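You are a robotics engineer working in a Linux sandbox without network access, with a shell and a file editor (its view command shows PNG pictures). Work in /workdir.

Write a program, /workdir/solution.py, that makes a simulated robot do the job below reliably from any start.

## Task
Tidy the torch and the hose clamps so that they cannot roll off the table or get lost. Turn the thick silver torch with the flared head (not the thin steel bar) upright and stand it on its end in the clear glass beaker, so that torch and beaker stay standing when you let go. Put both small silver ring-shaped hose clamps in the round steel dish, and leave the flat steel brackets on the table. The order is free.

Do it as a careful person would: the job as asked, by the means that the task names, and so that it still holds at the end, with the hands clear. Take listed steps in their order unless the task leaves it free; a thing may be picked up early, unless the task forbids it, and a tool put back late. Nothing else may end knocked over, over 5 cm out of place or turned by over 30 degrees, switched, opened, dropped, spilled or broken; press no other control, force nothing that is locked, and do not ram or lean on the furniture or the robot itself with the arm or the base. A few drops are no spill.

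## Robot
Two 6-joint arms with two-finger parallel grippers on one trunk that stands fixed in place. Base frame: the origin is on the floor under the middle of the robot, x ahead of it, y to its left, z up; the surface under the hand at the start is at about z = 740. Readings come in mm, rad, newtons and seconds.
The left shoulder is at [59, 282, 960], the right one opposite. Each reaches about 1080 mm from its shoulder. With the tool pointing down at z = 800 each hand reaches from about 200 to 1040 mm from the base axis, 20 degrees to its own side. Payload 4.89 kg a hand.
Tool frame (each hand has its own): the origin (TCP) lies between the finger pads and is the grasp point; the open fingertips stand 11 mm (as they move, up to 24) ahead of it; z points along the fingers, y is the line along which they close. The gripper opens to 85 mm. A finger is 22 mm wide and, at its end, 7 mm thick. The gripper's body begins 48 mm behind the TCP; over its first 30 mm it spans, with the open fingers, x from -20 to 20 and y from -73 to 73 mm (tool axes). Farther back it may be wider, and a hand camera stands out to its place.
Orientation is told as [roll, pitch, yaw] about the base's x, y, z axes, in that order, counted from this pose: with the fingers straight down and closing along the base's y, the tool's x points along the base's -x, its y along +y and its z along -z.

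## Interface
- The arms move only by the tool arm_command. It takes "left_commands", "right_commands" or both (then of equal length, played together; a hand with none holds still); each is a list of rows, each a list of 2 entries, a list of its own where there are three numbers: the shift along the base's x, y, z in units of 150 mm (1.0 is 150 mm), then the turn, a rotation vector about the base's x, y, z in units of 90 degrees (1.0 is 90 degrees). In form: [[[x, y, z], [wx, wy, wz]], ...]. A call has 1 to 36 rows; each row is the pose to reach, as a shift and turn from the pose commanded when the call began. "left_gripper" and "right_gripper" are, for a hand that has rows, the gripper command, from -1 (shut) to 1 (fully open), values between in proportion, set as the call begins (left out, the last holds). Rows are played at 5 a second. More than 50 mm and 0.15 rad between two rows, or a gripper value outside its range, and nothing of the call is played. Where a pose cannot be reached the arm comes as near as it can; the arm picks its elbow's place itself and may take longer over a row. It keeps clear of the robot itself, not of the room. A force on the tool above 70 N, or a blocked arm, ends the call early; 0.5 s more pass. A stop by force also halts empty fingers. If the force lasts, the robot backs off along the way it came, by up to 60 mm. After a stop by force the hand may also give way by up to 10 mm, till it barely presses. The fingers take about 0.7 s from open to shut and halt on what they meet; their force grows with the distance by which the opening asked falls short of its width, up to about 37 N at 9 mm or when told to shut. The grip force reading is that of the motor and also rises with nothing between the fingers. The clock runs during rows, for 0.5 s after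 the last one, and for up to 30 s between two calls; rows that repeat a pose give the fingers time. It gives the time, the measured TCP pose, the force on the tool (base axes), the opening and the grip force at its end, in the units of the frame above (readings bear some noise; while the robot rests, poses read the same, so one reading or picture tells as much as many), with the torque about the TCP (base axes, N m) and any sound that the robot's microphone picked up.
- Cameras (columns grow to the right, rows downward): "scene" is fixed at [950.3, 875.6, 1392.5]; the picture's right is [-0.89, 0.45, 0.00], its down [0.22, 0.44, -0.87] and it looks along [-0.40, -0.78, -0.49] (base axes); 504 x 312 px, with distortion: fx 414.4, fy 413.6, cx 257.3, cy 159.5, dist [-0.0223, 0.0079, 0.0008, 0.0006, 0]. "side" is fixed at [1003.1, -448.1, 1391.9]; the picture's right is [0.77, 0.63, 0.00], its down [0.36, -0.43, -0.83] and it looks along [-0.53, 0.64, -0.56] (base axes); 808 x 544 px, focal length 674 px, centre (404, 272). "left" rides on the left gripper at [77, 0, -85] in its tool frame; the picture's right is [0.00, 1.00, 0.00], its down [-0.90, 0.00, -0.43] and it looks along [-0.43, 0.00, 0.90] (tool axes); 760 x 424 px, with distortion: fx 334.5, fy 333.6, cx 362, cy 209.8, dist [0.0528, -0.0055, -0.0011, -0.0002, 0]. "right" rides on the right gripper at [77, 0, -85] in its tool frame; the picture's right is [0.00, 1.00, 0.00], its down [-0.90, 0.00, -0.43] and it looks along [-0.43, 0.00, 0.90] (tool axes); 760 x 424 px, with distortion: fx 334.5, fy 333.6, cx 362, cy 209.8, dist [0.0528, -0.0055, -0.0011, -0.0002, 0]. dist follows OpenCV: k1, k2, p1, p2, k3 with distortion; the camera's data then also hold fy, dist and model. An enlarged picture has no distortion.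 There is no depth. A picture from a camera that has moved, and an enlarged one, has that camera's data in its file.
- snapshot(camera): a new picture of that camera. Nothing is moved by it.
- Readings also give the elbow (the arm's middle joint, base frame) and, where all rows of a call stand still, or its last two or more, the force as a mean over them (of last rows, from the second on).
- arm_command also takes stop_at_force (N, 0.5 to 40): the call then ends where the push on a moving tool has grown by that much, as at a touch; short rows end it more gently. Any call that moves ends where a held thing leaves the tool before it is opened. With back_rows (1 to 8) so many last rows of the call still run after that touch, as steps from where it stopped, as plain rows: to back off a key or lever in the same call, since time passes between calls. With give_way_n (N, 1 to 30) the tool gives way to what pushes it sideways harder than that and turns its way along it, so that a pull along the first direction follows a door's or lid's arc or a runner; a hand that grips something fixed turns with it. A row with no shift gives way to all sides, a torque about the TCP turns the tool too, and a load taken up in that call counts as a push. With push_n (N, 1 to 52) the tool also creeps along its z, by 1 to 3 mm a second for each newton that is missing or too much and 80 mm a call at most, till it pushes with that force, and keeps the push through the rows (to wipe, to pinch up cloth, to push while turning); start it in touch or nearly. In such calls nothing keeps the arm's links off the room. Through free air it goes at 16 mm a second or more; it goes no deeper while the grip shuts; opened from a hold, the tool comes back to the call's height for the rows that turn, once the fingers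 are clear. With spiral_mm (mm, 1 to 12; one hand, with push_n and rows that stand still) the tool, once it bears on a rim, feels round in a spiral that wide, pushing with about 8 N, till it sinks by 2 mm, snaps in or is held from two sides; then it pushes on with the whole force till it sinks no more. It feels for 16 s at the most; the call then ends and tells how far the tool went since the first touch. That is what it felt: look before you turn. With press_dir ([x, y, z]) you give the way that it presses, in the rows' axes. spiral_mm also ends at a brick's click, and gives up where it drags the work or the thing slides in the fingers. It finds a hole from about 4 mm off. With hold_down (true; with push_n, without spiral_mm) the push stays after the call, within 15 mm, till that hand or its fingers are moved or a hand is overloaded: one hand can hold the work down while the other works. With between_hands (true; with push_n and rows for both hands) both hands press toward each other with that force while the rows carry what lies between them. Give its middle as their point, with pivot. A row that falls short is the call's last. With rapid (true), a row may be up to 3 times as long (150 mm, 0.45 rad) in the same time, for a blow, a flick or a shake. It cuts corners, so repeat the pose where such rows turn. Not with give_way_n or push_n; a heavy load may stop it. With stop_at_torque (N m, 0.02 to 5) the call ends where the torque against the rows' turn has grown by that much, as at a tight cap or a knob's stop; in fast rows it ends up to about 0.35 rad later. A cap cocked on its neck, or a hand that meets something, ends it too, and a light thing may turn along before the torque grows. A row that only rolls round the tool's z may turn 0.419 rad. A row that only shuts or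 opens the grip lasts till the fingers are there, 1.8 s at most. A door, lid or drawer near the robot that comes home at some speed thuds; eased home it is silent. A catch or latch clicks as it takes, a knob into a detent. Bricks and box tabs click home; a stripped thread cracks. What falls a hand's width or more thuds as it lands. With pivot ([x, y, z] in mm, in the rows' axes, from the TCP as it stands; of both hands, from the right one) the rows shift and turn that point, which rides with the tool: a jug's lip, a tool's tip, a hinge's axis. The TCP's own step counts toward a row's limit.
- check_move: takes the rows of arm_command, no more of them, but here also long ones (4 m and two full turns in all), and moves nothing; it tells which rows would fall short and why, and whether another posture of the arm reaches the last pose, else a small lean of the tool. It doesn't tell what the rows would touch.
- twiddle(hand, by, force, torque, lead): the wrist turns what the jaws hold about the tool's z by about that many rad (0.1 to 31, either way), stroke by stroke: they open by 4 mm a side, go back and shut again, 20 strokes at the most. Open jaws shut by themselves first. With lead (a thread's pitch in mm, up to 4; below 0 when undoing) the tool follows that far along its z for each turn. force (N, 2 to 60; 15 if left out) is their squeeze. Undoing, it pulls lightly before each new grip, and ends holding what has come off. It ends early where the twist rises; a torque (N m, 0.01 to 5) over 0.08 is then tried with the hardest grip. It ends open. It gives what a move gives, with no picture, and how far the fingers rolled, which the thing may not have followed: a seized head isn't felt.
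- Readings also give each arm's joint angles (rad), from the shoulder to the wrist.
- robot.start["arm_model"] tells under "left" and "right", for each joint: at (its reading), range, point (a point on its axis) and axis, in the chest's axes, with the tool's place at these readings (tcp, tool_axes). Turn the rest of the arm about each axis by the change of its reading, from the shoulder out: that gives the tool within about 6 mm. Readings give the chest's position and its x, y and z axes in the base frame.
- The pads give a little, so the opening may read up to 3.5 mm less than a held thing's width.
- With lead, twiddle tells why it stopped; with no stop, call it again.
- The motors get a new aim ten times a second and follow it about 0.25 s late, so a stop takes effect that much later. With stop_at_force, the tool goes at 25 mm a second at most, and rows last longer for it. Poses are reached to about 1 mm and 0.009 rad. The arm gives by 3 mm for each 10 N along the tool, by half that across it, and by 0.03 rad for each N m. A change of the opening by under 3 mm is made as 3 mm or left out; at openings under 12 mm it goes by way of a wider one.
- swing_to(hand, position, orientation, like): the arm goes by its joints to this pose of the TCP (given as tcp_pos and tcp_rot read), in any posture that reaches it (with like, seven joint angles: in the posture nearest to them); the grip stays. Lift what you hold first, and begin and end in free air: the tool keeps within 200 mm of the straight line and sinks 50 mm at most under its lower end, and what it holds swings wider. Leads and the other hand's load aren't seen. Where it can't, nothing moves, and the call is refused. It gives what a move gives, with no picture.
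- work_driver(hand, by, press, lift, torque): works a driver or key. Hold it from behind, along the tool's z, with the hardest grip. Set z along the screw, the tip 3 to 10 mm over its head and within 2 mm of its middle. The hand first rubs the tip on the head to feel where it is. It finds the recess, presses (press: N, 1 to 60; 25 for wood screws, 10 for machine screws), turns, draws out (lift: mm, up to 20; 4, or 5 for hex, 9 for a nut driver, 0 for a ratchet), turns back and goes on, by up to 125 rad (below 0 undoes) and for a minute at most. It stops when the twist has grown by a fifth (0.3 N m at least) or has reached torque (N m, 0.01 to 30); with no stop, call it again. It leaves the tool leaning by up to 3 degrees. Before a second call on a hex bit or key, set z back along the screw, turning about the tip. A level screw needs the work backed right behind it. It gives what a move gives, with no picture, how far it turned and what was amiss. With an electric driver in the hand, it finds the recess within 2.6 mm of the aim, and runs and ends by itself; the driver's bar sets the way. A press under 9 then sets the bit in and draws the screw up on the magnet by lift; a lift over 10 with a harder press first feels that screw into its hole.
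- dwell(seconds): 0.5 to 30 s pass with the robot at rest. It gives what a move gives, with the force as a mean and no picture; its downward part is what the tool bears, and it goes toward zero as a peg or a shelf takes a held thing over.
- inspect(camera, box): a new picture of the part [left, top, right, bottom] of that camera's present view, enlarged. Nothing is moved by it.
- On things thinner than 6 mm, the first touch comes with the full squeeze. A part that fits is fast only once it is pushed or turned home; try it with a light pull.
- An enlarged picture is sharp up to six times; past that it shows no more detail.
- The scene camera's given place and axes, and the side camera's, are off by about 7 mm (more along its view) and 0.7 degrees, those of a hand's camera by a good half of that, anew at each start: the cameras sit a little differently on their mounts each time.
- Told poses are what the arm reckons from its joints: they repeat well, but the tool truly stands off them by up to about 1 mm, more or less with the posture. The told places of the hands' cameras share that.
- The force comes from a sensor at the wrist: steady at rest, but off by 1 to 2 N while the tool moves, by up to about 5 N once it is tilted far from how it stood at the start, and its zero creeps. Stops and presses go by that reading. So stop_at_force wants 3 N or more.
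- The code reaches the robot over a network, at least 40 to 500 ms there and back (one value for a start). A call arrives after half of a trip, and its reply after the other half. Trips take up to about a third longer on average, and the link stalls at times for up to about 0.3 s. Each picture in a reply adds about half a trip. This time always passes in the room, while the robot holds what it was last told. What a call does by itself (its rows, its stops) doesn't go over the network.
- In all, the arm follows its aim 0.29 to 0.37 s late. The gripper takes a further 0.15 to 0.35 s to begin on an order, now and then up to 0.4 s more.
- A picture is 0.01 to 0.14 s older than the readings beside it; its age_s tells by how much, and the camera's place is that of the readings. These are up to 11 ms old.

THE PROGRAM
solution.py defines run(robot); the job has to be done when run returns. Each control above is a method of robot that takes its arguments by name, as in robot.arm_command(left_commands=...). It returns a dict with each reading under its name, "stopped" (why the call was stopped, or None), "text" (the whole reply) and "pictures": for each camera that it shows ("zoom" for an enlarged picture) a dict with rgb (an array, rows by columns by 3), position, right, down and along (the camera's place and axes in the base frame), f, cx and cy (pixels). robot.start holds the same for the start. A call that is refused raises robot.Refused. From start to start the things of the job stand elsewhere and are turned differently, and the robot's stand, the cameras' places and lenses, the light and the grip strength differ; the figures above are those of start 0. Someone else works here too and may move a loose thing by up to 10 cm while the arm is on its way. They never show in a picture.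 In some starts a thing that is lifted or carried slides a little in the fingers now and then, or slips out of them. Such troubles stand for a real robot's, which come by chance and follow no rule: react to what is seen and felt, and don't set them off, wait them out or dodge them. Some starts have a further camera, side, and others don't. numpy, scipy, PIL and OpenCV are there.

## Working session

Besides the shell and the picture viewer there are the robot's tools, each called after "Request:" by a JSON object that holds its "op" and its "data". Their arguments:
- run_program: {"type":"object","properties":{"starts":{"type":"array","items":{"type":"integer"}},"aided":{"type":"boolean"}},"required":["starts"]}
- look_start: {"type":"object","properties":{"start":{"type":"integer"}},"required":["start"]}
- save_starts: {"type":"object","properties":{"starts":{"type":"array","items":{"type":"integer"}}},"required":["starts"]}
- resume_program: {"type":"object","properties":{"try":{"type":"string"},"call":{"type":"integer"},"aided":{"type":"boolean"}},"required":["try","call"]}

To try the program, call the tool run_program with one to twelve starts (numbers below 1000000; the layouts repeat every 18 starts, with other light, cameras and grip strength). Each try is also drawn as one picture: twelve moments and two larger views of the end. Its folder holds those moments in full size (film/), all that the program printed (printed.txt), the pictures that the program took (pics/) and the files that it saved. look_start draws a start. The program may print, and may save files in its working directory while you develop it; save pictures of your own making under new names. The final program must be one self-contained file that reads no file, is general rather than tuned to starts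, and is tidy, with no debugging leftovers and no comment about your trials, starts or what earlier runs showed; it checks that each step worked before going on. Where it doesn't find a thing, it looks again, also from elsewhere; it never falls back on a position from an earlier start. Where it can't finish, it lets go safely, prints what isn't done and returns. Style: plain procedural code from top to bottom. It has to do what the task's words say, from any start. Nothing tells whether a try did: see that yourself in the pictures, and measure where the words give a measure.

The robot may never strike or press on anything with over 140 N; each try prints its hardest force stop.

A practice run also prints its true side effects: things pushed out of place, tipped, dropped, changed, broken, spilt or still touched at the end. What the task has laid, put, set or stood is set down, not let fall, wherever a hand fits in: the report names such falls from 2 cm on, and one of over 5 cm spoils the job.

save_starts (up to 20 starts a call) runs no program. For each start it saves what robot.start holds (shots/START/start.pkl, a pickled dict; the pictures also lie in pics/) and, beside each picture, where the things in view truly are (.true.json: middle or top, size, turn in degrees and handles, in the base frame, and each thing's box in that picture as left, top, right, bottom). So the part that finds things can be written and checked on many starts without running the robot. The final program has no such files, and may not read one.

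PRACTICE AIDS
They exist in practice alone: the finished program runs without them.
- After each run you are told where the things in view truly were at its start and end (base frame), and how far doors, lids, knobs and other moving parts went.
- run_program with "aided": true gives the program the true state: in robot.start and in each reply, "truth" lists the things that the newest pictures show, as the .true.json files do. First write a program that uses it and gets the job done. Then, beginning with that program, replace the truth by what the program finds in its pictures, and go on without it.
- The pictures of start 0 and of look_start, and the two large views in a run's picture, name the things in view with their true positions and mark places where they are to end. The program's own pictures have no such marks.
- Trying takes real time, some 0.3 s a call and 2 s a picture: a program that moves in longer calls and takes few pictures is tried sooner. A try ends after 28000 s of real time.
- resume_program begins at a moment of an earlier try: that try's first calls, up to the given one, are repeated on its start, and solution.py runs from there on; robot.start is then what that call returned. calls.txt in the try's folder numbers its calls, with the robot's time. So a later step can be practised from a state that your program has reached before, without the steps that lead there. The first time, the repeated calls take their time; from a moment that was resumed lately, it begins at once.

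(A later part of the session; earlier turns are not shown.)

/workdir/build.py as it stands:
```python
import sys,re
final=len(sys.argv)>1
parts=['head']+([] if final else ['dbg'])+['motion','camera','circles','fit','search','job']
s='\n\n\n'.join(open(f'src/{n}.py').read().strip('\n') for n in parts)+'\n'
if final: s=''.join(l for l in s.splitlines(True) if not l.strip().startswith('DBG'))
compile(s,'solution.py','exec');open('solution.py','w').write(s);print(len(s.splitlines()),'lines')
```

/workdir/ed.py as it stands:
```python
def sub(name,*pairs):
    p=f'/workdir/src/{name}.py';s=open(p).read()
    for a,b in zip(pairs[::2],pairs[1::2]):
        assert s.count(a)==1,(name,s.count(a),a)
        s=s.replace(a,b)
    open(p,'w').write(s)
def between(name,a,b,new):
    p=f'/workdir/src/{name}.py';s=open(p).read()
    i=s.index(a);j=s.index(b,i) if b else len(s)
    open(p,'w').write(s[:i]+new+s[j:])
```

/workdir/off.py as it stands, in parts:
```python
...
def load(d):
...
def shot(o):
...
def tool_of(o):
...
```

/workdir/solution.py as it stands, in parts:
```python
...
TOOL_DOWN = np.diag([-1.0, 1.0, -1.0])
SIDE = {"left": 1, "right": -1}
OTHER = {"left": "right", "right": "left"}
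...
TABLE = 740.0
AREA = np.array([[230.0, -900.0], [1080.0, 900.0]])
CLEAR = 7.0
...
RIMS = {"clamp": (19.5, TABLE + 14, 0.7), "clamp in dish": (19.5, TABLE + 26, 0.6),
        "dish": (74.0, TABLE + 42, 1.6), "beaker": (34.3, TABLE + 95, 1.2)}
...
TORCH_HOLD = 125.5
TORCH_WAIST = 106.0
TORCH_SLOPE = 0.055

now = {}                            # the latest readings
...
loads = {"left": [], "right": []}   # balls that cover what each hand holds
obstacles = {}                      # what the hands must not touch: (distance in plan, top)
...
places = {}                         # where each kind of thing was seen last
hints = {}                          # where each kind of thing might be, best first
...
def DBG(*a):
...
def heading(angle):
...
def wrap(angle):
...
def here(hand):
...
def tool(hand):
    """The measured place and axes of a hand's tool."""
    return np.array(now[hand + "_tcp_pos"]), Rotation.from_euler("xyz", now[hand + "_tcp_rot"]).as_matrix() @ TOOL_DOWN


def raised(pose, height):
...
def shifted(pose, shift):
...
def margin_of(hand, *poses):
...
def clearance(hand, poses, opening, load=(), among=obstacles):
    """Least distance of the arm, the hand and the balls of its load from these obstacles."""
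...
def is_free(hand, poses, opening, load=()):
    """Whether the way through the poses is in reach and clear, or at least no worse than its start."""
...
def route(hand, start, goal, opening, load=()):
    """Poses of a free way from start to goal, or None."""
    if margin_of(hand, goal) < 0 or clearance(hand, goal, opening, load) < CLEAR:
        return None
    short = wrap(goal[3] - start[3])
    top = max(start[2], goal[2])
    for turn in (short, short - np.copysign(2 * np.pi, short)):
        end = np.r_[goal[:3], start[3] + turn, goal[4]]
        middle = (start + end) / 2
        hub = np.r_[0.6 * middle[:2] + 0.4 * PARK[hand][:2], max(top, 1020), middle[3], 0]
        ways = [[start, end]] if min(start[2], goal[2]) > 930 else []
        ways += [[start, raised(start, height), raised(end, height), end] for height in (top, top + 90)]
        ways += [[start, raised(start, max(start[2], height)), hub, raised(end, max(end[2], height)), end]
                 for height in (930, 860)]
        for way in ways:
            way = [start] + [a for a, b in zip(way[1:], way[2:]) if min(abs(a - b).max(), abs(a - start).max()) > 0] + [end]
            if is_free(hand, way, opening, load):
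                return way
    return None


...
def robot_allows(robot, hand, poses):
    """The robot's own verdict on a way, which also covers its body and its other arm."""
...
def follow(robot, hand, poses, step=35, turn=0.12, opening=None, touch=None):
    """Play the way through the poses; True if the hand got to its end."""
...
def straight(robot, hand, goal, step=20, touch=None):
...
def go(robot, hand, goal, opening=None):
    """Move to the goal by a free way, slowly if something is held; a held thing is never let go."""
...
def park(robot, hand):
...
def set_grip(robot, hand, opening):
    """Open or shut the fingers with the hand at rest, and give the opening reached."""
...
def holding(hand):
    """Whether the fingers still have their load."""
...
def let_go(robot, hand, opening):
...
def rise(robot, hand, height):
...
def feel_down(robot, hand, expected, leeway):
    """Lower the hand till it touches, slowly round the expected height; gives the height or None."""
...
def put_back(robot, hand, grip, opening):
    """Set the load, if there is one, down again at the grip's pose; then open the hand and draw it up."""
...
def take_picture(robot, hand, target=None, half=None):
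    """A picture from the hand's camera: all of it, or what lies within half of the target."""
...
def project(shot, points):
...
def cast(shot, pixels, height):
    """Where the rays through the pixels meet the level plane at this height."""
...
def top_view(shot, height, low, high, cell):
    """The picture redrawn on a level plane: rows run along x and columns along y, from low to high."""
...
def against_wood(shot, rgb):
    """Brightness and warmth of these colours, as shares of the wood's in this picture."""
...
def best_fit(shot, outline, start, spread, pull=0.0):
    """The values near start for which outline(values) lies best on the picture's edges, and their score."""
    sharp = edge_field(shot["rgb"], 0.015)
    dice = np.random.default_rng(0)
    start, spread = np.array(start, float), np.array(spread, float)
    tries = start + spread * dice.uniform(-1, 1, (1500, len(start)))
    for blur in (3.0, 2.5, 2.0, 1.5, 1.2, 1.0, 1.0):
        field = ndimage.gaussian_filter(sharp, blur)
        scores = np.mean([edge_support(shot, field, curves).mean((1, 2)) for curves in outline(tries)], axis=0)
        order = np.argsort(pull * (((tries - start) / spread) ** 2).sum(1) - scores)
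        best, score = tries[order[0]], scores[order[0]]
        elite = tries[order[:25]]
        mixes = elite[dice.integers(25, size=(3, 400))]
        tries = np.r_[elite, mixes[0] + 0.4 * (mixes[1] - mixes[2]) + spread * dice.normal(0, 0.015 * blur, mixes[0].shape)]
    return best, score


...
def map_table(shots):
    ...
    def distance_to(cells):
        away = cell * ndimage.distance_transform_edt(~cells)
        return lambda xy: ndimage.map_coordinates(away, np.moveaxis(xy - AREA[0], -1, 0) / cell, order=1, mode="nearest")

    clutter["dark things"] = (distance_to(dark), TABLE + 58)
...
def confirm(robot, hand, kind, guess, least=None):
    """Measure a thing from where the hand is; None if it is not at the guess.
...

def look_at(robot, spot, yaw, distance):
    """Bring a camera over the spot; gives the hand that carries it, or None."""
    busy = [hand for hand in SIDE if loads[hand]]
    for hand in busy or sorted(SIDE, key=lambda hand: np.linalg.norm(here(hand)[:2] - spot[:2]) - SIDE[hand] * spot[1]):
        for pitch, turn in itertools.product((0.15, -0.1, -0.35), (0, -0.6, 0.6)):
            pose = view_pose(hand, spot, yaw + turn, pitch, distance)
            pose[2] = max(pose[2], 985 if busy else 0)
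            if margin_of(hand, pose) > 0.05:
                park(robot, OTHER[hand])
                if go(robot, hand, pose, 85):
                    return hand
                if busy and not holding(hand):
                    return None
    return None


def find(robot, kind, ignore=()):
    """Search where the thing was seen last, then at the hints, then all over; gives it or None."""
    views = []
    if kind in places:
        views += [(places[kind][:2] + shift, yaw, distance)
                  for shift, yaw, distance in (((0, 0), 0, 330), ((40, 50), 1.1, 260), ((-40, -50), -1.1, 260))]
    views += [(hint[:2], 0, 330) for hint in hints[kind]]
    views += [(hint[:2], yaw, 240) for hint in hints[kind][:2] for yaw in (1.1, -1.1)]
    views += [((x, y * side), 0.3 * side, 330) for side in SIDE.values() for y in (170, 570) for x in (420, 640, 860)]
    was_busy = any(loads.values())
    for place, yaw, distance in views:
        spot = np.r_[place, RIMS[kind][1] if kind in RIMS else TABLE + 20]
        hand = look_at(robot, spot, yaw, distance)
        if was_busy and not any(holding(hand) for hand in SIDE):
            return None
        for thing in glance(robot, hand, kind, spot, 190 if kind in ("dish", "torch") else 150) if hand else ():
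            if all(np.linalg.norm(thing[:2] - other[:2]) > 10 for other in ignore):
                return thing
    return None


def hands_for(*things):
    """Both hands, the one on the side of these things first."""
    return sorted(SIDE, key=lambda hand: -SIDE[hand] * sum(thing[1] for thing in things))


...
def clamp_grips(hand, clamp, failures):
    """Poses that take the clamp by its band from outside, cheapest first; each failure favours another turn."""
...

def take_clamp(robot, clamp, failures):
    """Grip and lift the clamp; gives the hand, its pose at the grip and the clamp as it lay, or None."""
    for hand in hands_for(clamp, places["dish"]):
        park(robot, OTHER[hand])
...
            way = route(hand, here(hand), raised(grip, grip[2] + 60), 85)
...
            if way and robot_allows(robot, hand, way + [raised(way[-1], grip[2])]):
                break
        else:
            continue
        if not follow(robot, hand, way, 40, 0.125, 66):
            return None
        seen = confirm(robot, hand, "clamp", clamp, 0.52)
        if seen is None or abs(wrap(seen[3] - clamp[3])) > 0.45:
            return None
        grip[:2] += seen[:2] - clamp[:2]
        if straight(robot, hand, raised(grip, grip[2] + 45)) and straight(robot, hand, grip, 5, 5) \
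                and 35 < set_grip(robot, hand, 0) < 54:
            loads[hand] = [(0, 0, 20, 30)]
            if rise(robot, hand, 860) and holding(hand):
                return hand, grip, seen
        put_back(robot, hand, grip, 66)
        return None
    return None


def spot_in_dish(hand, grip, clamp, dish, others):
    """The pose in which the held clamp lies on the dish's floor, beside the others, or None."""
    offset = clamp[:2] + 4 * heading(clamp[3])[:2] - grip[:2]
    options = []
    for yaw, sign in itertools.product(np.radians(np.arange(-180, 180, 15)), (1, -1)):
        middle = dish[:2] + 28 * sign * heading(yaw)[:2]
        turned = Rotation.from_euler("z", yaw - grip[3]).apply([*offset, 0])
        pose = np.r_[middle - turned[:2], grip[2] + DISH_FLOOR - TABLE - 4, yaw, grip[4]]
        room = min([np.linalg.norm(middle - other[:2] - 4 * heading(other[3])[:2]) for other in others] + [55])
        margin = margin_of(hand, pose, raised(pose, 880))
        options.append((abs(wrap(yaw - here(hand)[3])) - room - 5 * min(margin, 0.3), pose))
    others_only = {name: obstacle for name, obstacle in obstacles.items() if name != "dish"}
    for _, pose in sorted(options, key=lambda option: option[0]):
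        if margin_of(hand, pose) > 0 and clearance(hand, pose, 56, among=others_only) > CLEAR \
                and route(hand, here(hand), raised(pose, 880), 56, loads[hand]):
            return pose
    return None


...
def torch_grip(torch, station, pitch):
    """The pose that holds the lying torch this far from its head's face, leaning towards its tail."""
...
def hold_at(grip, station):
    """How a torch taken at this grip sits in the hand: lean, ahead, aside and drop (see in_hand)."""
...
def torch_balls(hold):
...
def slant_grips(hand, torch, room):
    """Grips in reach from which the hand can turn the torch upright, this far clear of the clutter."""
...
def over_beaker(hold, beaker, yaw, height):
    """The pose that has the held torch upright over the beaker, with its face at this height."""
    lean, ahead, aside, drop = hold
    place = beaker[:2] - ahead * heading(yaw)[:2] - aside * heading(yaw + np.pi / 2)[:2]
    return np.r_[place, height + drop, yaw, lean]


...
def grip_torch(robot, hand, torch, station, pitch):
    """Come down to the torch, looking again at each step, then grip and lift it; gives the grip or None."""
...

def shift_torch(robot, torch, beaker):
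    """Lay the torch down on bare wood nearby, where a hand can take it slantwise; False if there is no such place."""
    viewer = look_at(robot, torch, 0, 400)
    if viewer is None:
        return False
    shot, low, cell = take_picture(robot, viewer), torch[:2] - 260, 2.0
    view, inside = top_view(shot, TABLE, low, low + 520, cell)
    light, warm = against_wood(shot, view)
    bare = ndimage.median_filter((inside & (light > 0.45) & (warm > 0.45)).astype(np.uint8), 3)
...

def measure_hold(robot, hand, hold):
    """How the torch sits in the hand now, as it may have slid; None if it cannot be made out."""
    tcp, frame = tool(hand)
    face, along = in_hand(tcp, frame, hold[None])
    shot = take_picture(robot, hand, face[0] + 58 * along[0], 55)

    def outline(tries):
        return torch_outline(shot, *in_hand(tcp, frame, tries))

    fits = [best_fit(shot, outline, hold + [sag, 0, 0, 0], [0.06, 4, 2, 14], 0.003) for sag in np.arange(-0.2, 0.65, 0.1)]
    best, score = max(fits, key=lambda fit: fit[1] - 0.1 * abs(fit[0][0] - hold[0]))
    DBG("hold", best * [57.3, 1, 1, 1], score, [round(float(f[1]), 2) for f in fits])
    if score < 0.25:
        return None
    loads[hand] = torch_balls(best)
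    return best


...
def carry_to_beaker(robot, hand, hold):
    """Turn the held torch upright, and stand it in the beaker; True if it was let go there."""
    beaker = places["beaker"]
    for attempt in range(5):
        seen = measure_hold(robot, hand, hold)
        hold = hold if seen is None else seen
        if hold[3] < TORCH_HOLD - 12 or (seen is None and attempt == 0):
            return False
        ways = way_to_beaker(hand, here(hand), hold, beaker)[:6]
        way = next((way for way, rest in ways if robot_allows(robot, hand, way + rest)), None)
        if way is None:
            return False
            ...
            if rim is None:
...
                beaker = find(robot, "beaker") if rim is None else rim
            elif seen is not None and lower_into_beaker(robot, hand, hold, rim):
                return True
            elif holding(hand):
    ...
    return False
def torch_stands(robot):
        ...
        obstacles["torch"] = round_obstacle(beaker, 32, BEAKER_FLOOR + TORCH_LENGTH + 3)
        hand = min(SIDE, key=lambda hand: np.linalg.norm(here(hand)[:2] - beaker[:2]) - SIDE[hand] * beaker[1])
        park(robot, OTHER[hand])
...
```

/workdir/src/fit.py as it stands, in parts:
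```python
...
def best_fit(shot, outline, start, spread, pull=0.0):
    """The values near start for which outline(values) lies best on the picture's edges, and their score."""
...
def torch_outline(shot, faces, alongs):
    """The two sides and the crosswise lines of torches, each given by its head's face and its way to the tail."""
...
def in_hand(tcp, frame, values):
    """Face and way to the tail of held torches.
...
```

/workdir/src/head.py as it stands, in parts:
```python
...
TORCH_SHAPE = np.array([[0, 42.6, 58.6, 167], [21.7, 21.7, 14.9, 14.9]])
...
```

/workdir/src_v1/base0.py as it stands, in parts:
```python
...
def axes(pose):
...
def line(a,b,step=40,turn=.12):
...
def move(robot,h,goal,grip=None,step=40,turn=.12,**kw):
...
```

```bash
cd /workdir && python ev.py '008_*'; cat > tsc.py <<'E'
import sys,re,glob
for d in sorted(glob.glob('runs/'+sys.argv[1])):
    out=[];z=0
    for l in open(d+'/dbg.txt'):
        w=l.split()
        if w[1]=='mv': z=eval(re.findall(r'\[[^\]]*\]',l)[1])[2]
        if w[1]=='torch' and w[2].startswith('[['):
            f=sorted(eval(l[l.index('[['):]))
            out.append('%d:%.2f/%.2f'%(z,f[1][0],f[0][0]))
    print(d[9:],' '.join(out))
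E
python tsc.py '008_*'
```

```text
008_start126 232.7 END 2 True grips 2 1 glances 11 | 
     hold -48/11/125:0.47 -49/13/124:0.5 -49/12/125:0.48 stands ['0.5'] touch [0, -1, 1]
008_start127 254.4 END 2 True grips 2 1 glances 11 | 
     hold -48/12/127:0.37 -46/11/127:0.42 -46/9/126:0.41 stands ['0.55'] touch [0, 0, 0]
008_start128 342.9 END 2 True grips 2 1 glances 13 | shift@214.5 STOP@256.3 z766.3
     hold -48/12/126:0.44 -49/13/124:0.49 -49/11/124:0.48 stands ['0.55'] touch [0, 0, 0]
008_start129 266.1 END 2 True grips 3 1 glances 12 | SLIP@135.8 [877.1, 258.4, 821.1]
     hold -48/11/126:0.4 -45/12/128:0.45 -44/11/128:0.44 stands ['0.54'] touch [-1, -1, 0]
008_start130 249.1 END 2 True grips 2 1 glances 11 | 
     hold -48/13/127:0.49 -49/14/126:0.51 -49/14/127:0.48 stands ['0.55'] touch [0, 0, 1]
008_start131 252.2 END 2 True grips 3 1 glances 12 | 
     hold -49/12/125:0.41 -49/13/126:0.46 -49/13/126:0.45 stands ['0.56'] touch [0, -1, 1]
008_start132 404.5 END 2 True grips 4 3 glances 18 | SLIP@176.2 [875.9, 309.7, 830.6] SLIP@311.7 [575.8, -223.9, 844.8]
     hold -49/11/125:0.37 -47/13/127:0.49 -47/12/127:0.46 stands ['0.51'] touch [0, 1, 1]
008_start133 289.1 END 2 True grips 3 1 glances 12 | 
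     hold -52/11/126:0.34 -51/12/126:0.4 -54/14/126:0.41 -53/14/126:0.42 stands ['0.58'] touch [-1, 1, 3]
008_start134 289.3 END 2 True grips 2 1 glances 11 | noroute@279.1
     hold -49/12/126:0.48 -49/14/127:0.45 -50/14/125:0.47 stands ['0.49'] touch [0, 0, -1]
008_start135 305.6 END 2 True grips 2 1 glances 12 | 
     hold -49/11/126:0.48 -49/12/126:0.49 -49/11/125:0.46 stands ['0.51'] touch [0, 1, 1]
008_start136 228.3 END 2 True grips 2 1 glances 11 | 
     hold -48/11/126:0.47 -50/14/126:0.43 -49/13/126:0.47 stands ['0.59'] touch [0, 0, 1]
008_start137 240.0 END 2 True grips 3 1 glances 12 | 
     hold -48/12/124:0.49 -44/11/127:0.52 -44/12/128:0.44 stands ['0.53'] touch [1, 0, 0]
start126 980:0.34/0.22 847:0.48/0.23 810:0.53/0.20 766:0.56/0.17
start127 980:0.37/0.21 846:0.52/0.23 811:0.59/0.20 766:0.54/0.19
start128 979:0.50/0.20 890:0.43/0.23 810:0.43/0.23 765:0.36/0.19 980:0.40/0.23 846:0.51/0.23 810:0.53/0.23 767:0.53/0.20
start129 979:0.52/0.24 845:0.56/0.23 812:0.59/0.23 766:0.54/0.20
start130 979:0.43/0.25 846:0.51/0.22 811:0.54/0.22 766:0.54/0.18
start131 980:0.52/0.22 846:0.55/0.23 812:0.58/0.20 767:0.51/0.18
start132 980:0.50/0.22 846:0.54/0.22 811:0.13/0.12 979:0.42/0.21 846:0.54/0.21 811:0.56/0.17 766:0.49/0.18 979:0.50/0.22 846:0.55/0.21 812:0.56/0.17 766:0.51/0.18
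start133 980:0.45/0.28 847:0.56/0.24 812:0.57/0.21 766:0.46/0.19
start134 980:0.38/0.23 846:0.49/0.23 811:0.55/0.25 766:0.55/0.22
start135 982:0.29/0.24 982:0.20/0.15 980:0.58/0.24 846:0.46/0.22 811:0.49/0.21 766:0.52/0.19
start136 980:0.46/0.24 846:0.50/0.22 811:0.54/0.22 766:0.55/0.19
start137 982:0.39/0.24 846:0.52/0.27 811:0.54/0.28 767:0.49/0.19
```

```bash
cd /workdir && cat > t_off.py <<'E'
import re,glob,numpy as np
T={117:(494,-110,498,-109),118:(473,-127,475,-132),119:(393,-205,396,-208),120:(616,-487,614,-485),121:(445,-233,449,-227),122:(555,-350,552,-348),123:(412,-371,410,-368),124:(468,-225,470,-231),125:(624,-273,625,-276),126:(588,57,591,59),127:(522,-618,522,-611),128:(409,-214,408,-215),129:(592,-287,590,-281),130:(436,-524,434,-528),131:(613,-236,610,-238),132:(476,-595,477,-596),133:(543,-58,542,-58),134:(525,-298,526,-305),135:(496,-107,498,-110),136:(474,-128,475,-132),137:(394,-202,396,-208)}
R=[]
for n,t in T.items():
    L=open(glob.glob(f'runs/*start{n}')[0]+'/dbg.txt').read().splitlines()
    i=max(k for k,l in enumerate(L) if ' touched ' in l)
    g=[np.array(eval(x)) for x in re.findall(r'\[[^\]]*\]',L[i-1])[:2]];yaw=g[0][3]
    B=[np.array(eval(re.findall(r'\[[^\]]*\]',l)[0])) for l in L[:i] if re.match(r'\S+ beaker \[',l)]
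    H=[np.array(eval(re.findall(r'\[[^\]]*\]',l)[0])) for l in L[:i] if ' hold [' in l]
    M=np.array([[np.cos(yaw),np.sin(yaw)],[-np.sin(yaw),np.cos(yaw)]]);t=np.array(t,float)
    r=np.r_[M@(t[:2]-t[2:]),M@(B[-2]-t[2:]),M@(t[:2]-g[1][:2]),(H[-1]+H[-2])/2];R.append(r)
    print(n,L[i-1].split()[2][0],'off %5.1f %5.1f  rim err %5.1f %5.1f  torch-tcp %5.1f %5.1f  hold %5.1f %5.1f %5.1f %5.1f'%tuple(r))
print(np.mean(R,0).round(1),np.std(R,0).round(1));print(np.corrcoef(np.array(R)[:,[0,2,4,6,7]].T).round(2))
E
python t_off.py; for n in 131 133 137; do echo $n; grep -E '^\S+ clamp ' runs/008_start$n/dbg.txt | cut -c1-75 | head -9; done
```

```text
117 r off  -3.0  -2.9  rim err   0.4  -1.2  torch-tcp   8.0  -2.0  hold -48.9  11.3  -0.0 123.8
118 r off  -5.0  -2.0  rim err  -0.3   1.0  torch-tcp   8.3  -2.2  hold -48.7  14.0   0.6 126.6
119 r off  -3.0  -3.0  rim err   1.2  -2.9  torch-tcp   9.2  -0.8  hold -49.4  13.4  -0.8 125.1
120 r off  -2.0  -2.0  rim err   1.9  -2.2  torch-tcp   9.3  -1.5  hold -53.0  13.4  -1.3 126.0
121 r off   6.0  -3.9  rim err   0.3  -2.4  torch-tcp  15.7  -1.7  hold -51.1  10.3  -0.4 123.8
122 r off  -2.7  -2.4  rim err   0.3  -1.3  torch-tcp   9.0  -0.4  hold -47.0  12.5   0.4 126.1
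123 r off  -3.0  -2.0  rim err   0.7  -2.4  torch-tcp   8.9  -0.2  hold -49.1  12.9  -0.2 125.9
124 r off  -6.0  -1.9  rim err  -0.6  -0.2  torch-tcp   6.5  -1.8  hold -48.0  11.9   0.4 127.0
125 r off  -2.6  -1.8  rim err   2.2  -1.7  torch-tcp   7.7  -1.0  hold -48.5  11.6  -1.0 127.2
126 l off  -3.4  -1.2  rim err  -1.0  -2.5  torch-tcp   9.7  -0.3  hold -49.1  12.5  -0.7 124.4
127 r off  -6.8  -1.8  rim err   0.3   1.3  torch-tcp   2.8  -1.9  hold -46.4   9.8   1.1 126.4
128 r off  -1.0   1.0  rim err   2.1   0.1  torch-tcp   8.1  -0.4  hold -48.8  11.9  -1.5 124.3
129 r off  -6.3  -0.4  rim err  -1.8   1.4  torch-tcp   6.5  -1.0  hold -44.5  11.3   1.2 128.1
130 r off  -4.0   2.0  rim err   1.7   2.3  torch-tcp   8.8  -0.8  hold -48.9  14.0   0.2 126.8
131 r off  -2.7   2.4  rim err   1.4   1.9  torch-tcp   8.1  -1.0  hold -49.0  13.1  -0.8 126.0
132 r off   0.4   1.4  rim err   2.6   4.4  torch-tcp   9.8  -1.7  hold -47.2  12.4   1.3 127.0
133 l off   1.0   0.2  rim err   4.2   1.7  torch-tcp  10.5   0.0  hold -53.5  13.7   1.5 125.7
134 l off  -7.0   0.9  rim err  -1.9   1.7  torch-tcp   9.1  -1.0  hold -49.4  14.2   0.6 126.0
135 r off  -3.0  -2.0  rim err   0.9  -1.8  torch-tcp   7.7   0.1  hold -48.8  11.5   0.8 125.4
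136 r off  -4.0  -1.0  rim err  -0.1   0.5  torch-tcp   9.3  -1.3  hold -49.2  13.7   0.5 126.3
137 r off  -6.0  -2.1  rim err  -1.5   0.0  torch-tcp   7.1  -0.5  hold -43.9  11.5   1.8 127.3
[-3.10e+00 -1.10e+00  6.00e-01 -1.00e-01  8.60e+00 -1.00e+00 -4.87e+01
  1.24e+01  2.00e-01  1.26e+02] [2.9 1.7 1.5 1.9 2.3 0.7 2.2 1.2 0.9 1.1]
[[ 1.    0.59  0.81 -0.56 -0.13]
 [ 0.59  1.    0.21 -0.56  0.17]
 [ 0.81  0.21  1.   -0.57  0.22]
 [-0.56 -0.56 -0.57  1.   -0.43]
 [-0.13  0.17  0.22 -0.43  1.  ]]
131
73.4 clamp [906.3, 242.08, 754.0] 3.98 rim 0.88 housing 0.6299999952316284 
73.4 clamp grip left [906.3, 242.08, 768.91, 1.09, 0.0] True 7.13
78.6 clamp [906.01, 242.63, 754.0] 4.68 rim 0.92 housing 0.7099999785423279
83.3 clamp [906.47, 242.42, 754.0] 4.47 rim 0.82 housing 0.6800000071525574
83.3 clamp grip left [906.47, 242.42, 768.91, 1.08, 0.0] True 7.14
88.4 clamp [905.91, 242.38, 754.0] 4.68 rim 0.92 housing 0.7200000286102295
127.3 clamp [423.7, 374.93, 766.0] 4.4 rim 0.84 housing 0.5799999833106995 
132.6 clamp [876.98, 307.87, 754.0] 4.61 rim 0.86 housing 0.610000014305114
132.6 clamp grip left [876.98, 307.87, 768.91, 1.47, 0.0] True 5.31
133
77.9 clamp [491.21, 681.29, 766.0] 6.14 rim 0.25 housing 0.2599999904632568
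83.9 clamp [857.55, 243.15, 754.0] 3.98 rim 0.86 housing 0.6399999856948853
83.9 clamp grip left [857.55, 243.15, 768.91, 1.09, 0.0] True 6.18
90.0 clamp [856.83, 244.55, 754.0] 4.68 rim 0.85 housing 0.7300000190734863
95.1 clamp [857.91, 243.29, 754.0] 4.47 rim 0.8 housing 0.6899999976158142 
95.1 clamp grip left [857.91, 243.29, 768.91, 1.08, 0.0] True 5.89
101.2 clamp [856.56, 244.85, 754.0] 4.68 rim 0.84 housing 0.730000019073486
145.1 clamp [482.08, 675.34, 766.0] 4.47 rim 0.91 housing 0.629999995231628
145.1 clamp [476.28, 673.22, 766.0] 0.56 rim 0.49 housing 0.600000023841857
137
67.4 clamp [546.45, 596.48, 766.0] 6.21 rim 0.25 housing 0.2099999934434890
72.2 clamp [906.71, 243.27, 754.0] 3.98 rim 0.89 housing 0.6200000047683716
72.2 clamp grip left [906.71, 243.27, 768.91, 1.09, 0.0] True 6.3
77.1 clamp [905.82, 243.55, 754.0] 4.68 rim 0.9 housing 0.7099999785423279 
81.6 clamp [906.33, 243.32, 754.0] 4.47 rim 0.84 housing 0.6700000166893005
81.6 clamp grip left [906.33, 243.32, 768.91, 1.08, 0.0] True 5.92
86.5 clamp [905.87, 243.44, 754.0] 4.68 rim 0.91 housing 0.7099999785423279
124.3 clamp [540.72, 588.61, 766.0] 4.47 rim 0.9 housing 0.6100000143051147
129.2 clamp [876.55, 308.88, 754.0] 4.61 rim 0.87 housing 0.620000004768371
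```

```bash
cd /workdir && cat > t_bias.py <<'E'
from off import *
import off,re
exec(open('t_off.py').read().split('\n')[1])
cases=[]
for n,t in T.items():
    run=glob.glob(f'runs/*start{n}')[0][5:]
    L=open(f'runs/{run}/dbg.txt').read().splitlines()
    i=max(k for k,l in enumerate(L) if ' touched ' in l)
    g=[np.array(eval(x)) for x in re.findall(r'\[[^\]]*\]',L[i-1])[:2]]
    os_=[o for o in load(run) if any(' hold [' in l for l in o['after'])][-2:]
    cases.append((np.array(t[:2],float),g,[(shot(o),tool_of(o),np.array(eval(re.findall(r'\[[^\]]*\]',[l for l in o['after'] if ' hold [' in l][0])[0]))/[57.3,1,1,1]) for o in os_]))
for head,handle in eval(sys.argv[1]):
    off.TORCH_SHAPE[1]=[head,head,handle,handle];E=[]
    for t,g,fits in cases:
        hs=[]
        for s,(tcp,fr),h in fits:
            b,sc=best_fit(s,lambda tr:torch_outline(s,*in_hand(tcp,fr,tr)),h,[0.06,4,2,5],0.003);hs.append(np.r_[b,sc])
        h=np.mean(hs,0);face,_=in_hand(g[1],axes(g[0]),h[None,:4]);yaw=g[0][3]
        M=np.array([[np.cos(yaw),np.sin(yaw)],[-np.sin(yaw),np.cos(yaw)]])
        E.append(np.r_[M@(t-face[0,:2]),face[0,2]-742,h[0]*57.3,h[1],h[4]])
    print(head,handle,np.mean(E,0).round(2),np.std(E,0).round(2),flush=True)
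E
(python t_bias.py "[(21.7,14.9),(21.3,14.6),(21.0,14.5)]" & python t_bias.py "[(21.3,14.9),(21.0,14.8),(21.5,15.0)]"; wait)
```

```text
21.7 14.9 [ -4.06  -1.21   0.67 -48.7   12.57   0.46] [2.37 1.15 0.72 2.21 1.3  0.03]
21.3 14.9 [ -2.99  -1.22   1.11 -48.93  11.99   0.45] [2.53 1.18 0.75 2.27 1.44 0.02]
21.3 14.6 [ -2.89  -1.21   1.85 -48.06  10.     0.45] [2.5  1.15 0.7  2.19 1.41 0.03]
21.0 14.8 [ -2.24  -1.24   1.57 -48.8   10.96   0.44] [2.43 1.19 0.63 2.26 1.3  0.02]
21.5 15.0 [ -3.61  -1.22   0.6  -49.1   12.98   0.45] [2.34 1.16 0.72 2.28 1.32 0.02]
21.0 14.5 [ -2.1   -1.22   2.3  -48.01   9.12   0.44] [2.35 1.18 0.68 2.16 1.39 0.03]
```

```bash
cd /workdir && cp -r src src_v2 && cat > e4.py <<'E'
from ed import *
between('job','def take_clamp','def spot_in_dish','''def reach_over_clamp(robot, clamp, failures):
    """Bring an open hand over the clamp; gives the hand and the grip under it, or None."""
    for hand in hands_for(clamp, places["dish"]):
        park(robot, OTHER[hand])
        for grip in clamp_grips(hand, clamp, failures)[:8]:
            way = route(hand, here(hand), raised(grip, grip[2] + 60), 85)
            DBG("clamp grip", hand, grip, way is not None, clearance(hand, grip, 66, among=clutter))
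            if way and robot_allows(robot, hand, way + [raised(way[-1], grip[2])]):
                return (hand, grip) if follow(robot, hand, way, 40, 0.125, 66) else None
    return None


def take_clamp(robot, clamp, failures):
    """Grip and lift the clamp; gives the hand, its pose at the grip and the clamp as it lay, or None."""
    for _ in range(2):
        reached = reach_over_clamp(robot, clamp, failures)
        if reached is None:
            return None
        hand, grip = reached
        before, clamp = clamp, confirm(robot, hand, "clamp", clamp, 0.52)
        if clamp is None:
            return None
        grip[:2] += clamp[:2] - before[:2]
        if abs(wrap(clamp[3] - before[3])) < 0.35:
            break
    arrived = straight(robot, hand, raised(grip, grip[2] + 45)) and straight(robot, hand, grip, 5, 5)
    if arrived and 35 < set_grip(robot, hand, 0) < 54:
        loads[hand] = [(0, 0, 20, 30)]
        if rise(robot, hand, 860) and holding(hand):
            return hand, grip, clamp
    put_back(robot, hand, grip, 66)
    return None


''')
sub('job','beaker[:2] - ahead * heading(yaw)[:2]','beaker[:2] - (ahead - HOLD_BIAS) * heading(yaw)[:2]')
sub('head','TORCH_SLOPE = 0.055\n','''TORCH_SLOPE = 0.055                 # of its axis as it lies
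HOLD_BIAS = 2.5                     # how much too far ahead the hand's camera places a held torch
''')
between('search','def find(','def hands_for','''def find(robot, kind, ignore=()):
    """Search where the thing was seen last, then at the hints, then all over; gives it or None."""
    views = []
    if kind in places:
        views += [(places[kind], 330), (places[kind] + [40, 50, 0, 1.1], 260), (places[kind] - [40, 50, 0, 1.1], 260)]
    views += [(hint, 330) for hint in hints[kind]]
    views += [(hint + [0, 0, 0, turn], 240) for hint in hints[kind][:2] for turn in (1.1, -1.1)]
    views += [((x, y * side, 0, 0.3 * side), 330) for side in SIDE.values() for y in (170, 570) for x in (420, 640, 860)]
    was_busy = any(loads.values())
    for (x, y, _, direction), distance in views:
        spot = np.array([x, y, RIMS[kind][1] if kind in RIMS else TABLE + 20])
        hand = look_at(robot, spot, wrap(2 * direction) / 2, distance)
        if was_busy and not any(holding(hand) for hand in SIDE):
            return None
        for thing in glance(robot, hand, kind, spot, 190 if kind in ("dish", "torch") else 150) if hand else ():
            if all(np.linalg.norm(thing[:2] - other[:2]) > 10 for other in ignore):
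                return thing
    return None


''')
E
python e4.py && python build.py final && awk 'length>118{print FILENAME": "FNR": "length}' solution.py; grep -n "DBG\|import" solution.py; python -m pyflakes solution.py 2>&1 | head; grep -n "def lay_in_dish" -A36 solution.py
```

```text
1191 lines
solution.py: 70: 119
solution.py: 187: 124
solution.py: 531: 124
solution.py: 667: 121
solution.py: 731: 120
solution.py: 751: 121
solution.py: 772: 120
solution.py: 1026: 124
solution.py: 1047: 122
6:import itertools
8:import cv2
9:import numpy as np
10:from scipy import ndimage, optimize, signal
11:from scipy.spatial.transform import Rotation
python3.13: No module named pyflakes
860:def lay_in_dish(robot, hand, grip, clamp, others):
861-    """Set the held clamp down in the dish and let go; True if that was done."""
862-    before = dish = places["dish"]
863-    for _ in range(4):
864-        moved = [other + np.r_[dish[:2] - before[:2], 0, 0] for other in others]
865-        spot = spot_in_dish(hand, grip, clamp, dish, moved)
866-        if spot is None or not (go(robot, hand, raised(spot, 880)) or holding(hand)):
867-            return False
868-        for height, least in ((880, 0.45), (spot[2] + 42, 0.3)):
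869-            arrived = straight(robot, hand, raised(spot, height), 10, 6) if height < 880 else not now["stopped"]
870-            seen = confirm(robot, hand, "dish", dish, least) if arrived and holding(hand) else None
871-            if seen is None or np.linalg.norm(here(hand)[:2] - spot[:2]) > 5:
872-                break
873-            spot[:2] += seen[:2] - dish[:2]
874-            dish = seen
875-        else:
876-            straight(robot, hand, raised(spot, here(hand)[2]))
877-            touched = feel_down(robot, hand, spot[2] + 2, 9)
878-            if touched is not None and touched < spot[2] + 17 and holding(hand):
879-                let_go(robot, hand, now[hand + "_opening"] + 11)
880-                rise(robot, hand, 880)
881-                return True
882-        if not (holding(hand) and rise(robot, hand, 880)):
883-            return False
884-        dish = next(glance(robot, hand, "dish", dish, 200), None)
885-        dish = find(robot, "dish") if dish is None else dish
886-        if dish is None or not holding(hand):
887-            return False
888-    return False
889-
890-
891-def count_near(thing, others):
892-    return sum(np.linalg.norm(thing[:2] - other[:2]) < 5 for other in others)
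893-
894-
895-def tidy_clamps(robot):
896-    """Bring clamps to the dish till two are seen in it; gives how many are there."""
```

```bash
cd /workdir && cat > e5.py <<'E'
from ed import *
between('job','def lay_in_dish','def count_near','''def lower_into_dish(robot, hand, spot, dish):
    """From over the spot: come down, looking at the dish on the way, and let go once the clamp touches its floor."""
    for height, least in ((880, 0.45), (spot[2] + 42, 0.3)):
        if not straight(robot, hand, raised(spot, height), 10, 6):
            return False
        seen = confirm(robot, hand, "dish", dish, least)
        if seen is None:
            return False
        spot, dish = shifted(spot, seen[:3] - dish[:3]), seen
    straight(robot, hand, raised(spot, here(hand)[2]))
    touched = feel_down(robot, hand, spot[2] + 2, 9) if holding(hand) else None
    DBG("touched", touched, spot[2])
    if touched is None or touched > spot[2] + 17 or not holding(hand):
        return False
    let_go(robot, hand, now[hand + "_opening"] + 11)
    rise(robot, hand, 880)
    return True


def lay_in_dish(robot, hand, grip, clamp, others):
    """Carry the held clamp to the dish, wherever that is by now, and set it down there; True if that was done."""
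    before = dish = places["dish"]
    for _ in range(4):
        spot = spot_in_dish(hand, grip, clamp, dish, [other + dish - before for other in others])
        DBG("spot", spot)
        if spot is None:
            return False
        if go(robot, hand, raised(spot, 880)) and lower_into_dish(robot, hand, spot, dish):
            return True
        if not (holding(hand) and rise(robot, hand, 880)):
            return False
        dish = find_again(robot, hand, "dish")
        if dish is None or not holding(hand):
            return False
    return False


''')
sub('search','def hands_for','''def find_again(robot, hand, kind):
    """Look for a thing that may have been moved: first from where this hand is, then from elsewhere."""
    thing = next(glance(robot, hand, kind, places[kind], 190), None)
    return find(robot, kind) if thing is None else thing


def hands_for''',
'''        return lambda xy: ndimage.map_coordinates(away, np.moveaxis(xy - AREA[0], -1, 0) / cell, order=1, mode="nearest")''',
'''        return lambda xy: ndimage.map_coordinates(away, np.moveaxis(xy - AREA[0], -1, 0) / cell,
                                                  order=1, mode="nearest")''',
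'''    views += [((x, y * side, 0, 0.3 * side), 330) for side in SIDE.values() for y in (170, 570) for x in (420, 640, 860)]''',
'''    views += [((x, y, 0, 0.3 * np.sign(y)), 330) for y in (170, 570, -170, -570) for x in (420, 640, 860)]''',
'''    busy = [hand for hand in SIDE if loads[hand]]
    for hand in busy or sorted(SIDE, key=lambda hand: np.linalg.norm(here(hand)[:2] - spot[:2]) - SIDE[hand] * spot[1]):''',
'''    busy = [hand for hand in SIDE if loads[hand]]
    for hand in busy or hands_near(spot):''',
'def look_at(','''def hands_near(spot):
    """Both hands, the one that gets to the spot more easily first."""
    return sorted(SIDE, key=lambda hand: np.linalg.norm(here(hand)[:2] - spot[:2]) - SIDE[hand] * spot[1])


def look_at(''')
sub('job',
'''                rim = next(glance(robot, hand, "beaker", beaker, 170), None)
                beaker = find(robot, "beaker") if rim is None else rim
''','''                beaker = find_again(robot, hand, "beaker")
''',
'hand = min(SIDE, key=lambda hand: np.linalg.norm(here(hand)[:2] - beaker[:2]) - SIDE[hand] * beaker[1])','hand = hands_near(beaker)[0]',
'''    fits = [best_fit(shot, outline, hold + [sag, 0, 0, 0], [0.06, 4, 2, 14], 0.003) for sag in np.arange(-0.2, 0.65, 0.1)]''',
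'''    fits = [best_fit(shot, outline, hold + [sag, 0, 0, 0], [0.06, 4, 2, 14], 0.003)
            for sag in np.arange(-0.2, 0.65, 0.1)]''')
between('job','def shift_torch','def measure_hold','''def bare_places(shot, torch):
    """Ways for the torch to lie nearby on bare wood, clear of the edge, the dish and the beaker; nearest first."""
    low, cell = torch[:2] - 260, 2.0
    view, inside = top_view(shot, TABLE, low, low + 520, cell)
    light, warm = against_wood(shot, view)
    bare = ndimage.median_filter((inside & (light > 0.45) & (warm > 0.45)).astype(np.uint8), 3)
    ends = cast(shot, project(shot, torch[:3] + np.outer([-75, 75], heading(torch[3]))), TABLE)
    cv2.line(bare, *((ends[:, 1::-1] - low[::-1]) / cell).astype(int).tolist(), 1, 34)
    free = cell * ndimage.distance_transform_edt(np.pad(bare, 1))[1:-1, 1:-1]
    steps = np.arange(-150, 151, 30)
    moves = itertools.product(steps, steps, np.radians(np.arange(-180, 180, 15)))
    for x, y, turn in sorted(moves, key=lambda move: np.hypot(*move[:2]) + 50 * abs(move[2])):
        target = torch + [x, y, 0, turn]
        spine = target[:2] + np.outer(np.linspace(-84, 84, 8), heading(target[3])[:2])
        on_wood = free[tuple(((spine - low) / cell).astype(int).T)].min() >= 40
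        apart = min(distance(spine).min() for distance, _ in obstacles.values()) >= 60
        if on_wood and apart and places["from edge"](spine).min() >= 50:
            yield target


def can_shift(hand, start, end):
    """Whether the hand can take the torch by its waist at one pose and lay it down at the other."""
    for pose in (start, end):
        if margin_of(hand, pose) < 0.05 or not is_free(hand, [raised(pose, 880), pose], 52):
            return False
    way = route(hand, raised(start, 880), raised(end, 880), 30, torch_balls(hold_at(start, TORCH_WAIST)))
    return way is not None and abs(way[-1][3] - start[3]) <= np.pi


def shift_torch(robot, torch, beaker):
    """Lay the torch down nearby, where a hand can take it slantwise; False if there is no such place."""
    viewer = look_at(robot, torch, 0, 400)
    for target in bare_places(take_picture(robot, viewer), torch) if viewer else ():
        taker, slant = hands_for(target, beaker)[0], torch_grip(target, TORCH_HOLD, np.pi / 4)
        roomy = margin_of(taker, slant) > 0.2 and clearance(taker, slant, 52) > CLEAR + 20
        if not (roomy and slant_grips(taker, target, 10)):
            continue
        for hand, pitch in itertools.product(hands_for(torch, target), (0, 0.3, -0.25)):
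            end = torch_grip(target, TORCH_WAIST, pitch)
            if not can_shift(hand, torch_grip(torch, TORCH_WAIST, pitch), end):
                continue
            DBG("shift", hand, pitch, target)
            park(robot, OTHER[hand])
            grip = grip_torch(robot, hand, torch, TORCH_WAIST, pitch)
            if grip is not None:
                arrived = go(robot, hand, raised(end, 880))
                places["torch"] = target if arrived else np.r_[here(hand)[:2], torch[2:]]
                put_back(robot, hand, end if arrived else grip, 52)
            return True
    return False


''')
sub('motion','''    return np.array(now[hand + "_tcp_pos"]), Rotation.from_euler("xyz", now[hand + "_tcp_rot"]).as_matrix() @ TOOL_DOWN''',
'''    turn = Rotation.from_euler("xyz", now[hand + "_tcp_rot"]).as_matrix()
    return np.array(now[hand + "_tcp_pos"]), turn @ TOOL_DOWN''',
'''            way = [start] + [a for a, b in zip(way[1:], way[2:]) if min(abs(a - b).max(), abs(a - start).max()) > 0] + [end]
''','''            corners = [a for a, b in zip(way[1:], way[2:]) if (a != b).any() and (a != start).any()]
            way = [start, *corners, end]
''')
sub('fit','''        tries = np.r_[elite, mixes[0] + 0.4 * (mixes[1] - mixes[2]) + spread * dice.normal(0, 0.015 * blur, mixes[0].shape)]
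''','''        jitter = spread * dice.normal(0, 0.015 * blur, mixes[0].shape)
        tries = np.r_[elite, mixes[0] + 0.4 * (mixes[1] - mixes[2]) + jitter]
''')
E
python e5.py && python build.py final && awk 'length>118{print FILENAME": "FNR": "length}' solution.py; python build.py
cat >> solution.py <<'E'


_lay, _carry = lay_in_dish, carry_to_beaker
_done = []
def _fake(kind, size):
    angle = (now['t'] * 7.3) % 6.28
    places[kind] = places[kind] + np.r_[size * heading(angle), 0]
    DBG('FAKE', kind, places[kind])
def lay_in_dish(robot, *a):
    _done.append(1)
    true = places['dish']
    _fake('dish', 90 if len(_done) == 1 else 45)
    a = list(a); a[-1] = [o + places['dish'] - true for o in a[-1]]
    return _lay(robot, *a)
def carry_to_beaker(robot, *a):
    _fake('beaker', (30, 60, 95)[int(now['t'] * 10) % 3])
    return _carry(robot, *a)
E
```

```text
1222 lines
solution.py: 787: 120
1267 lines
```

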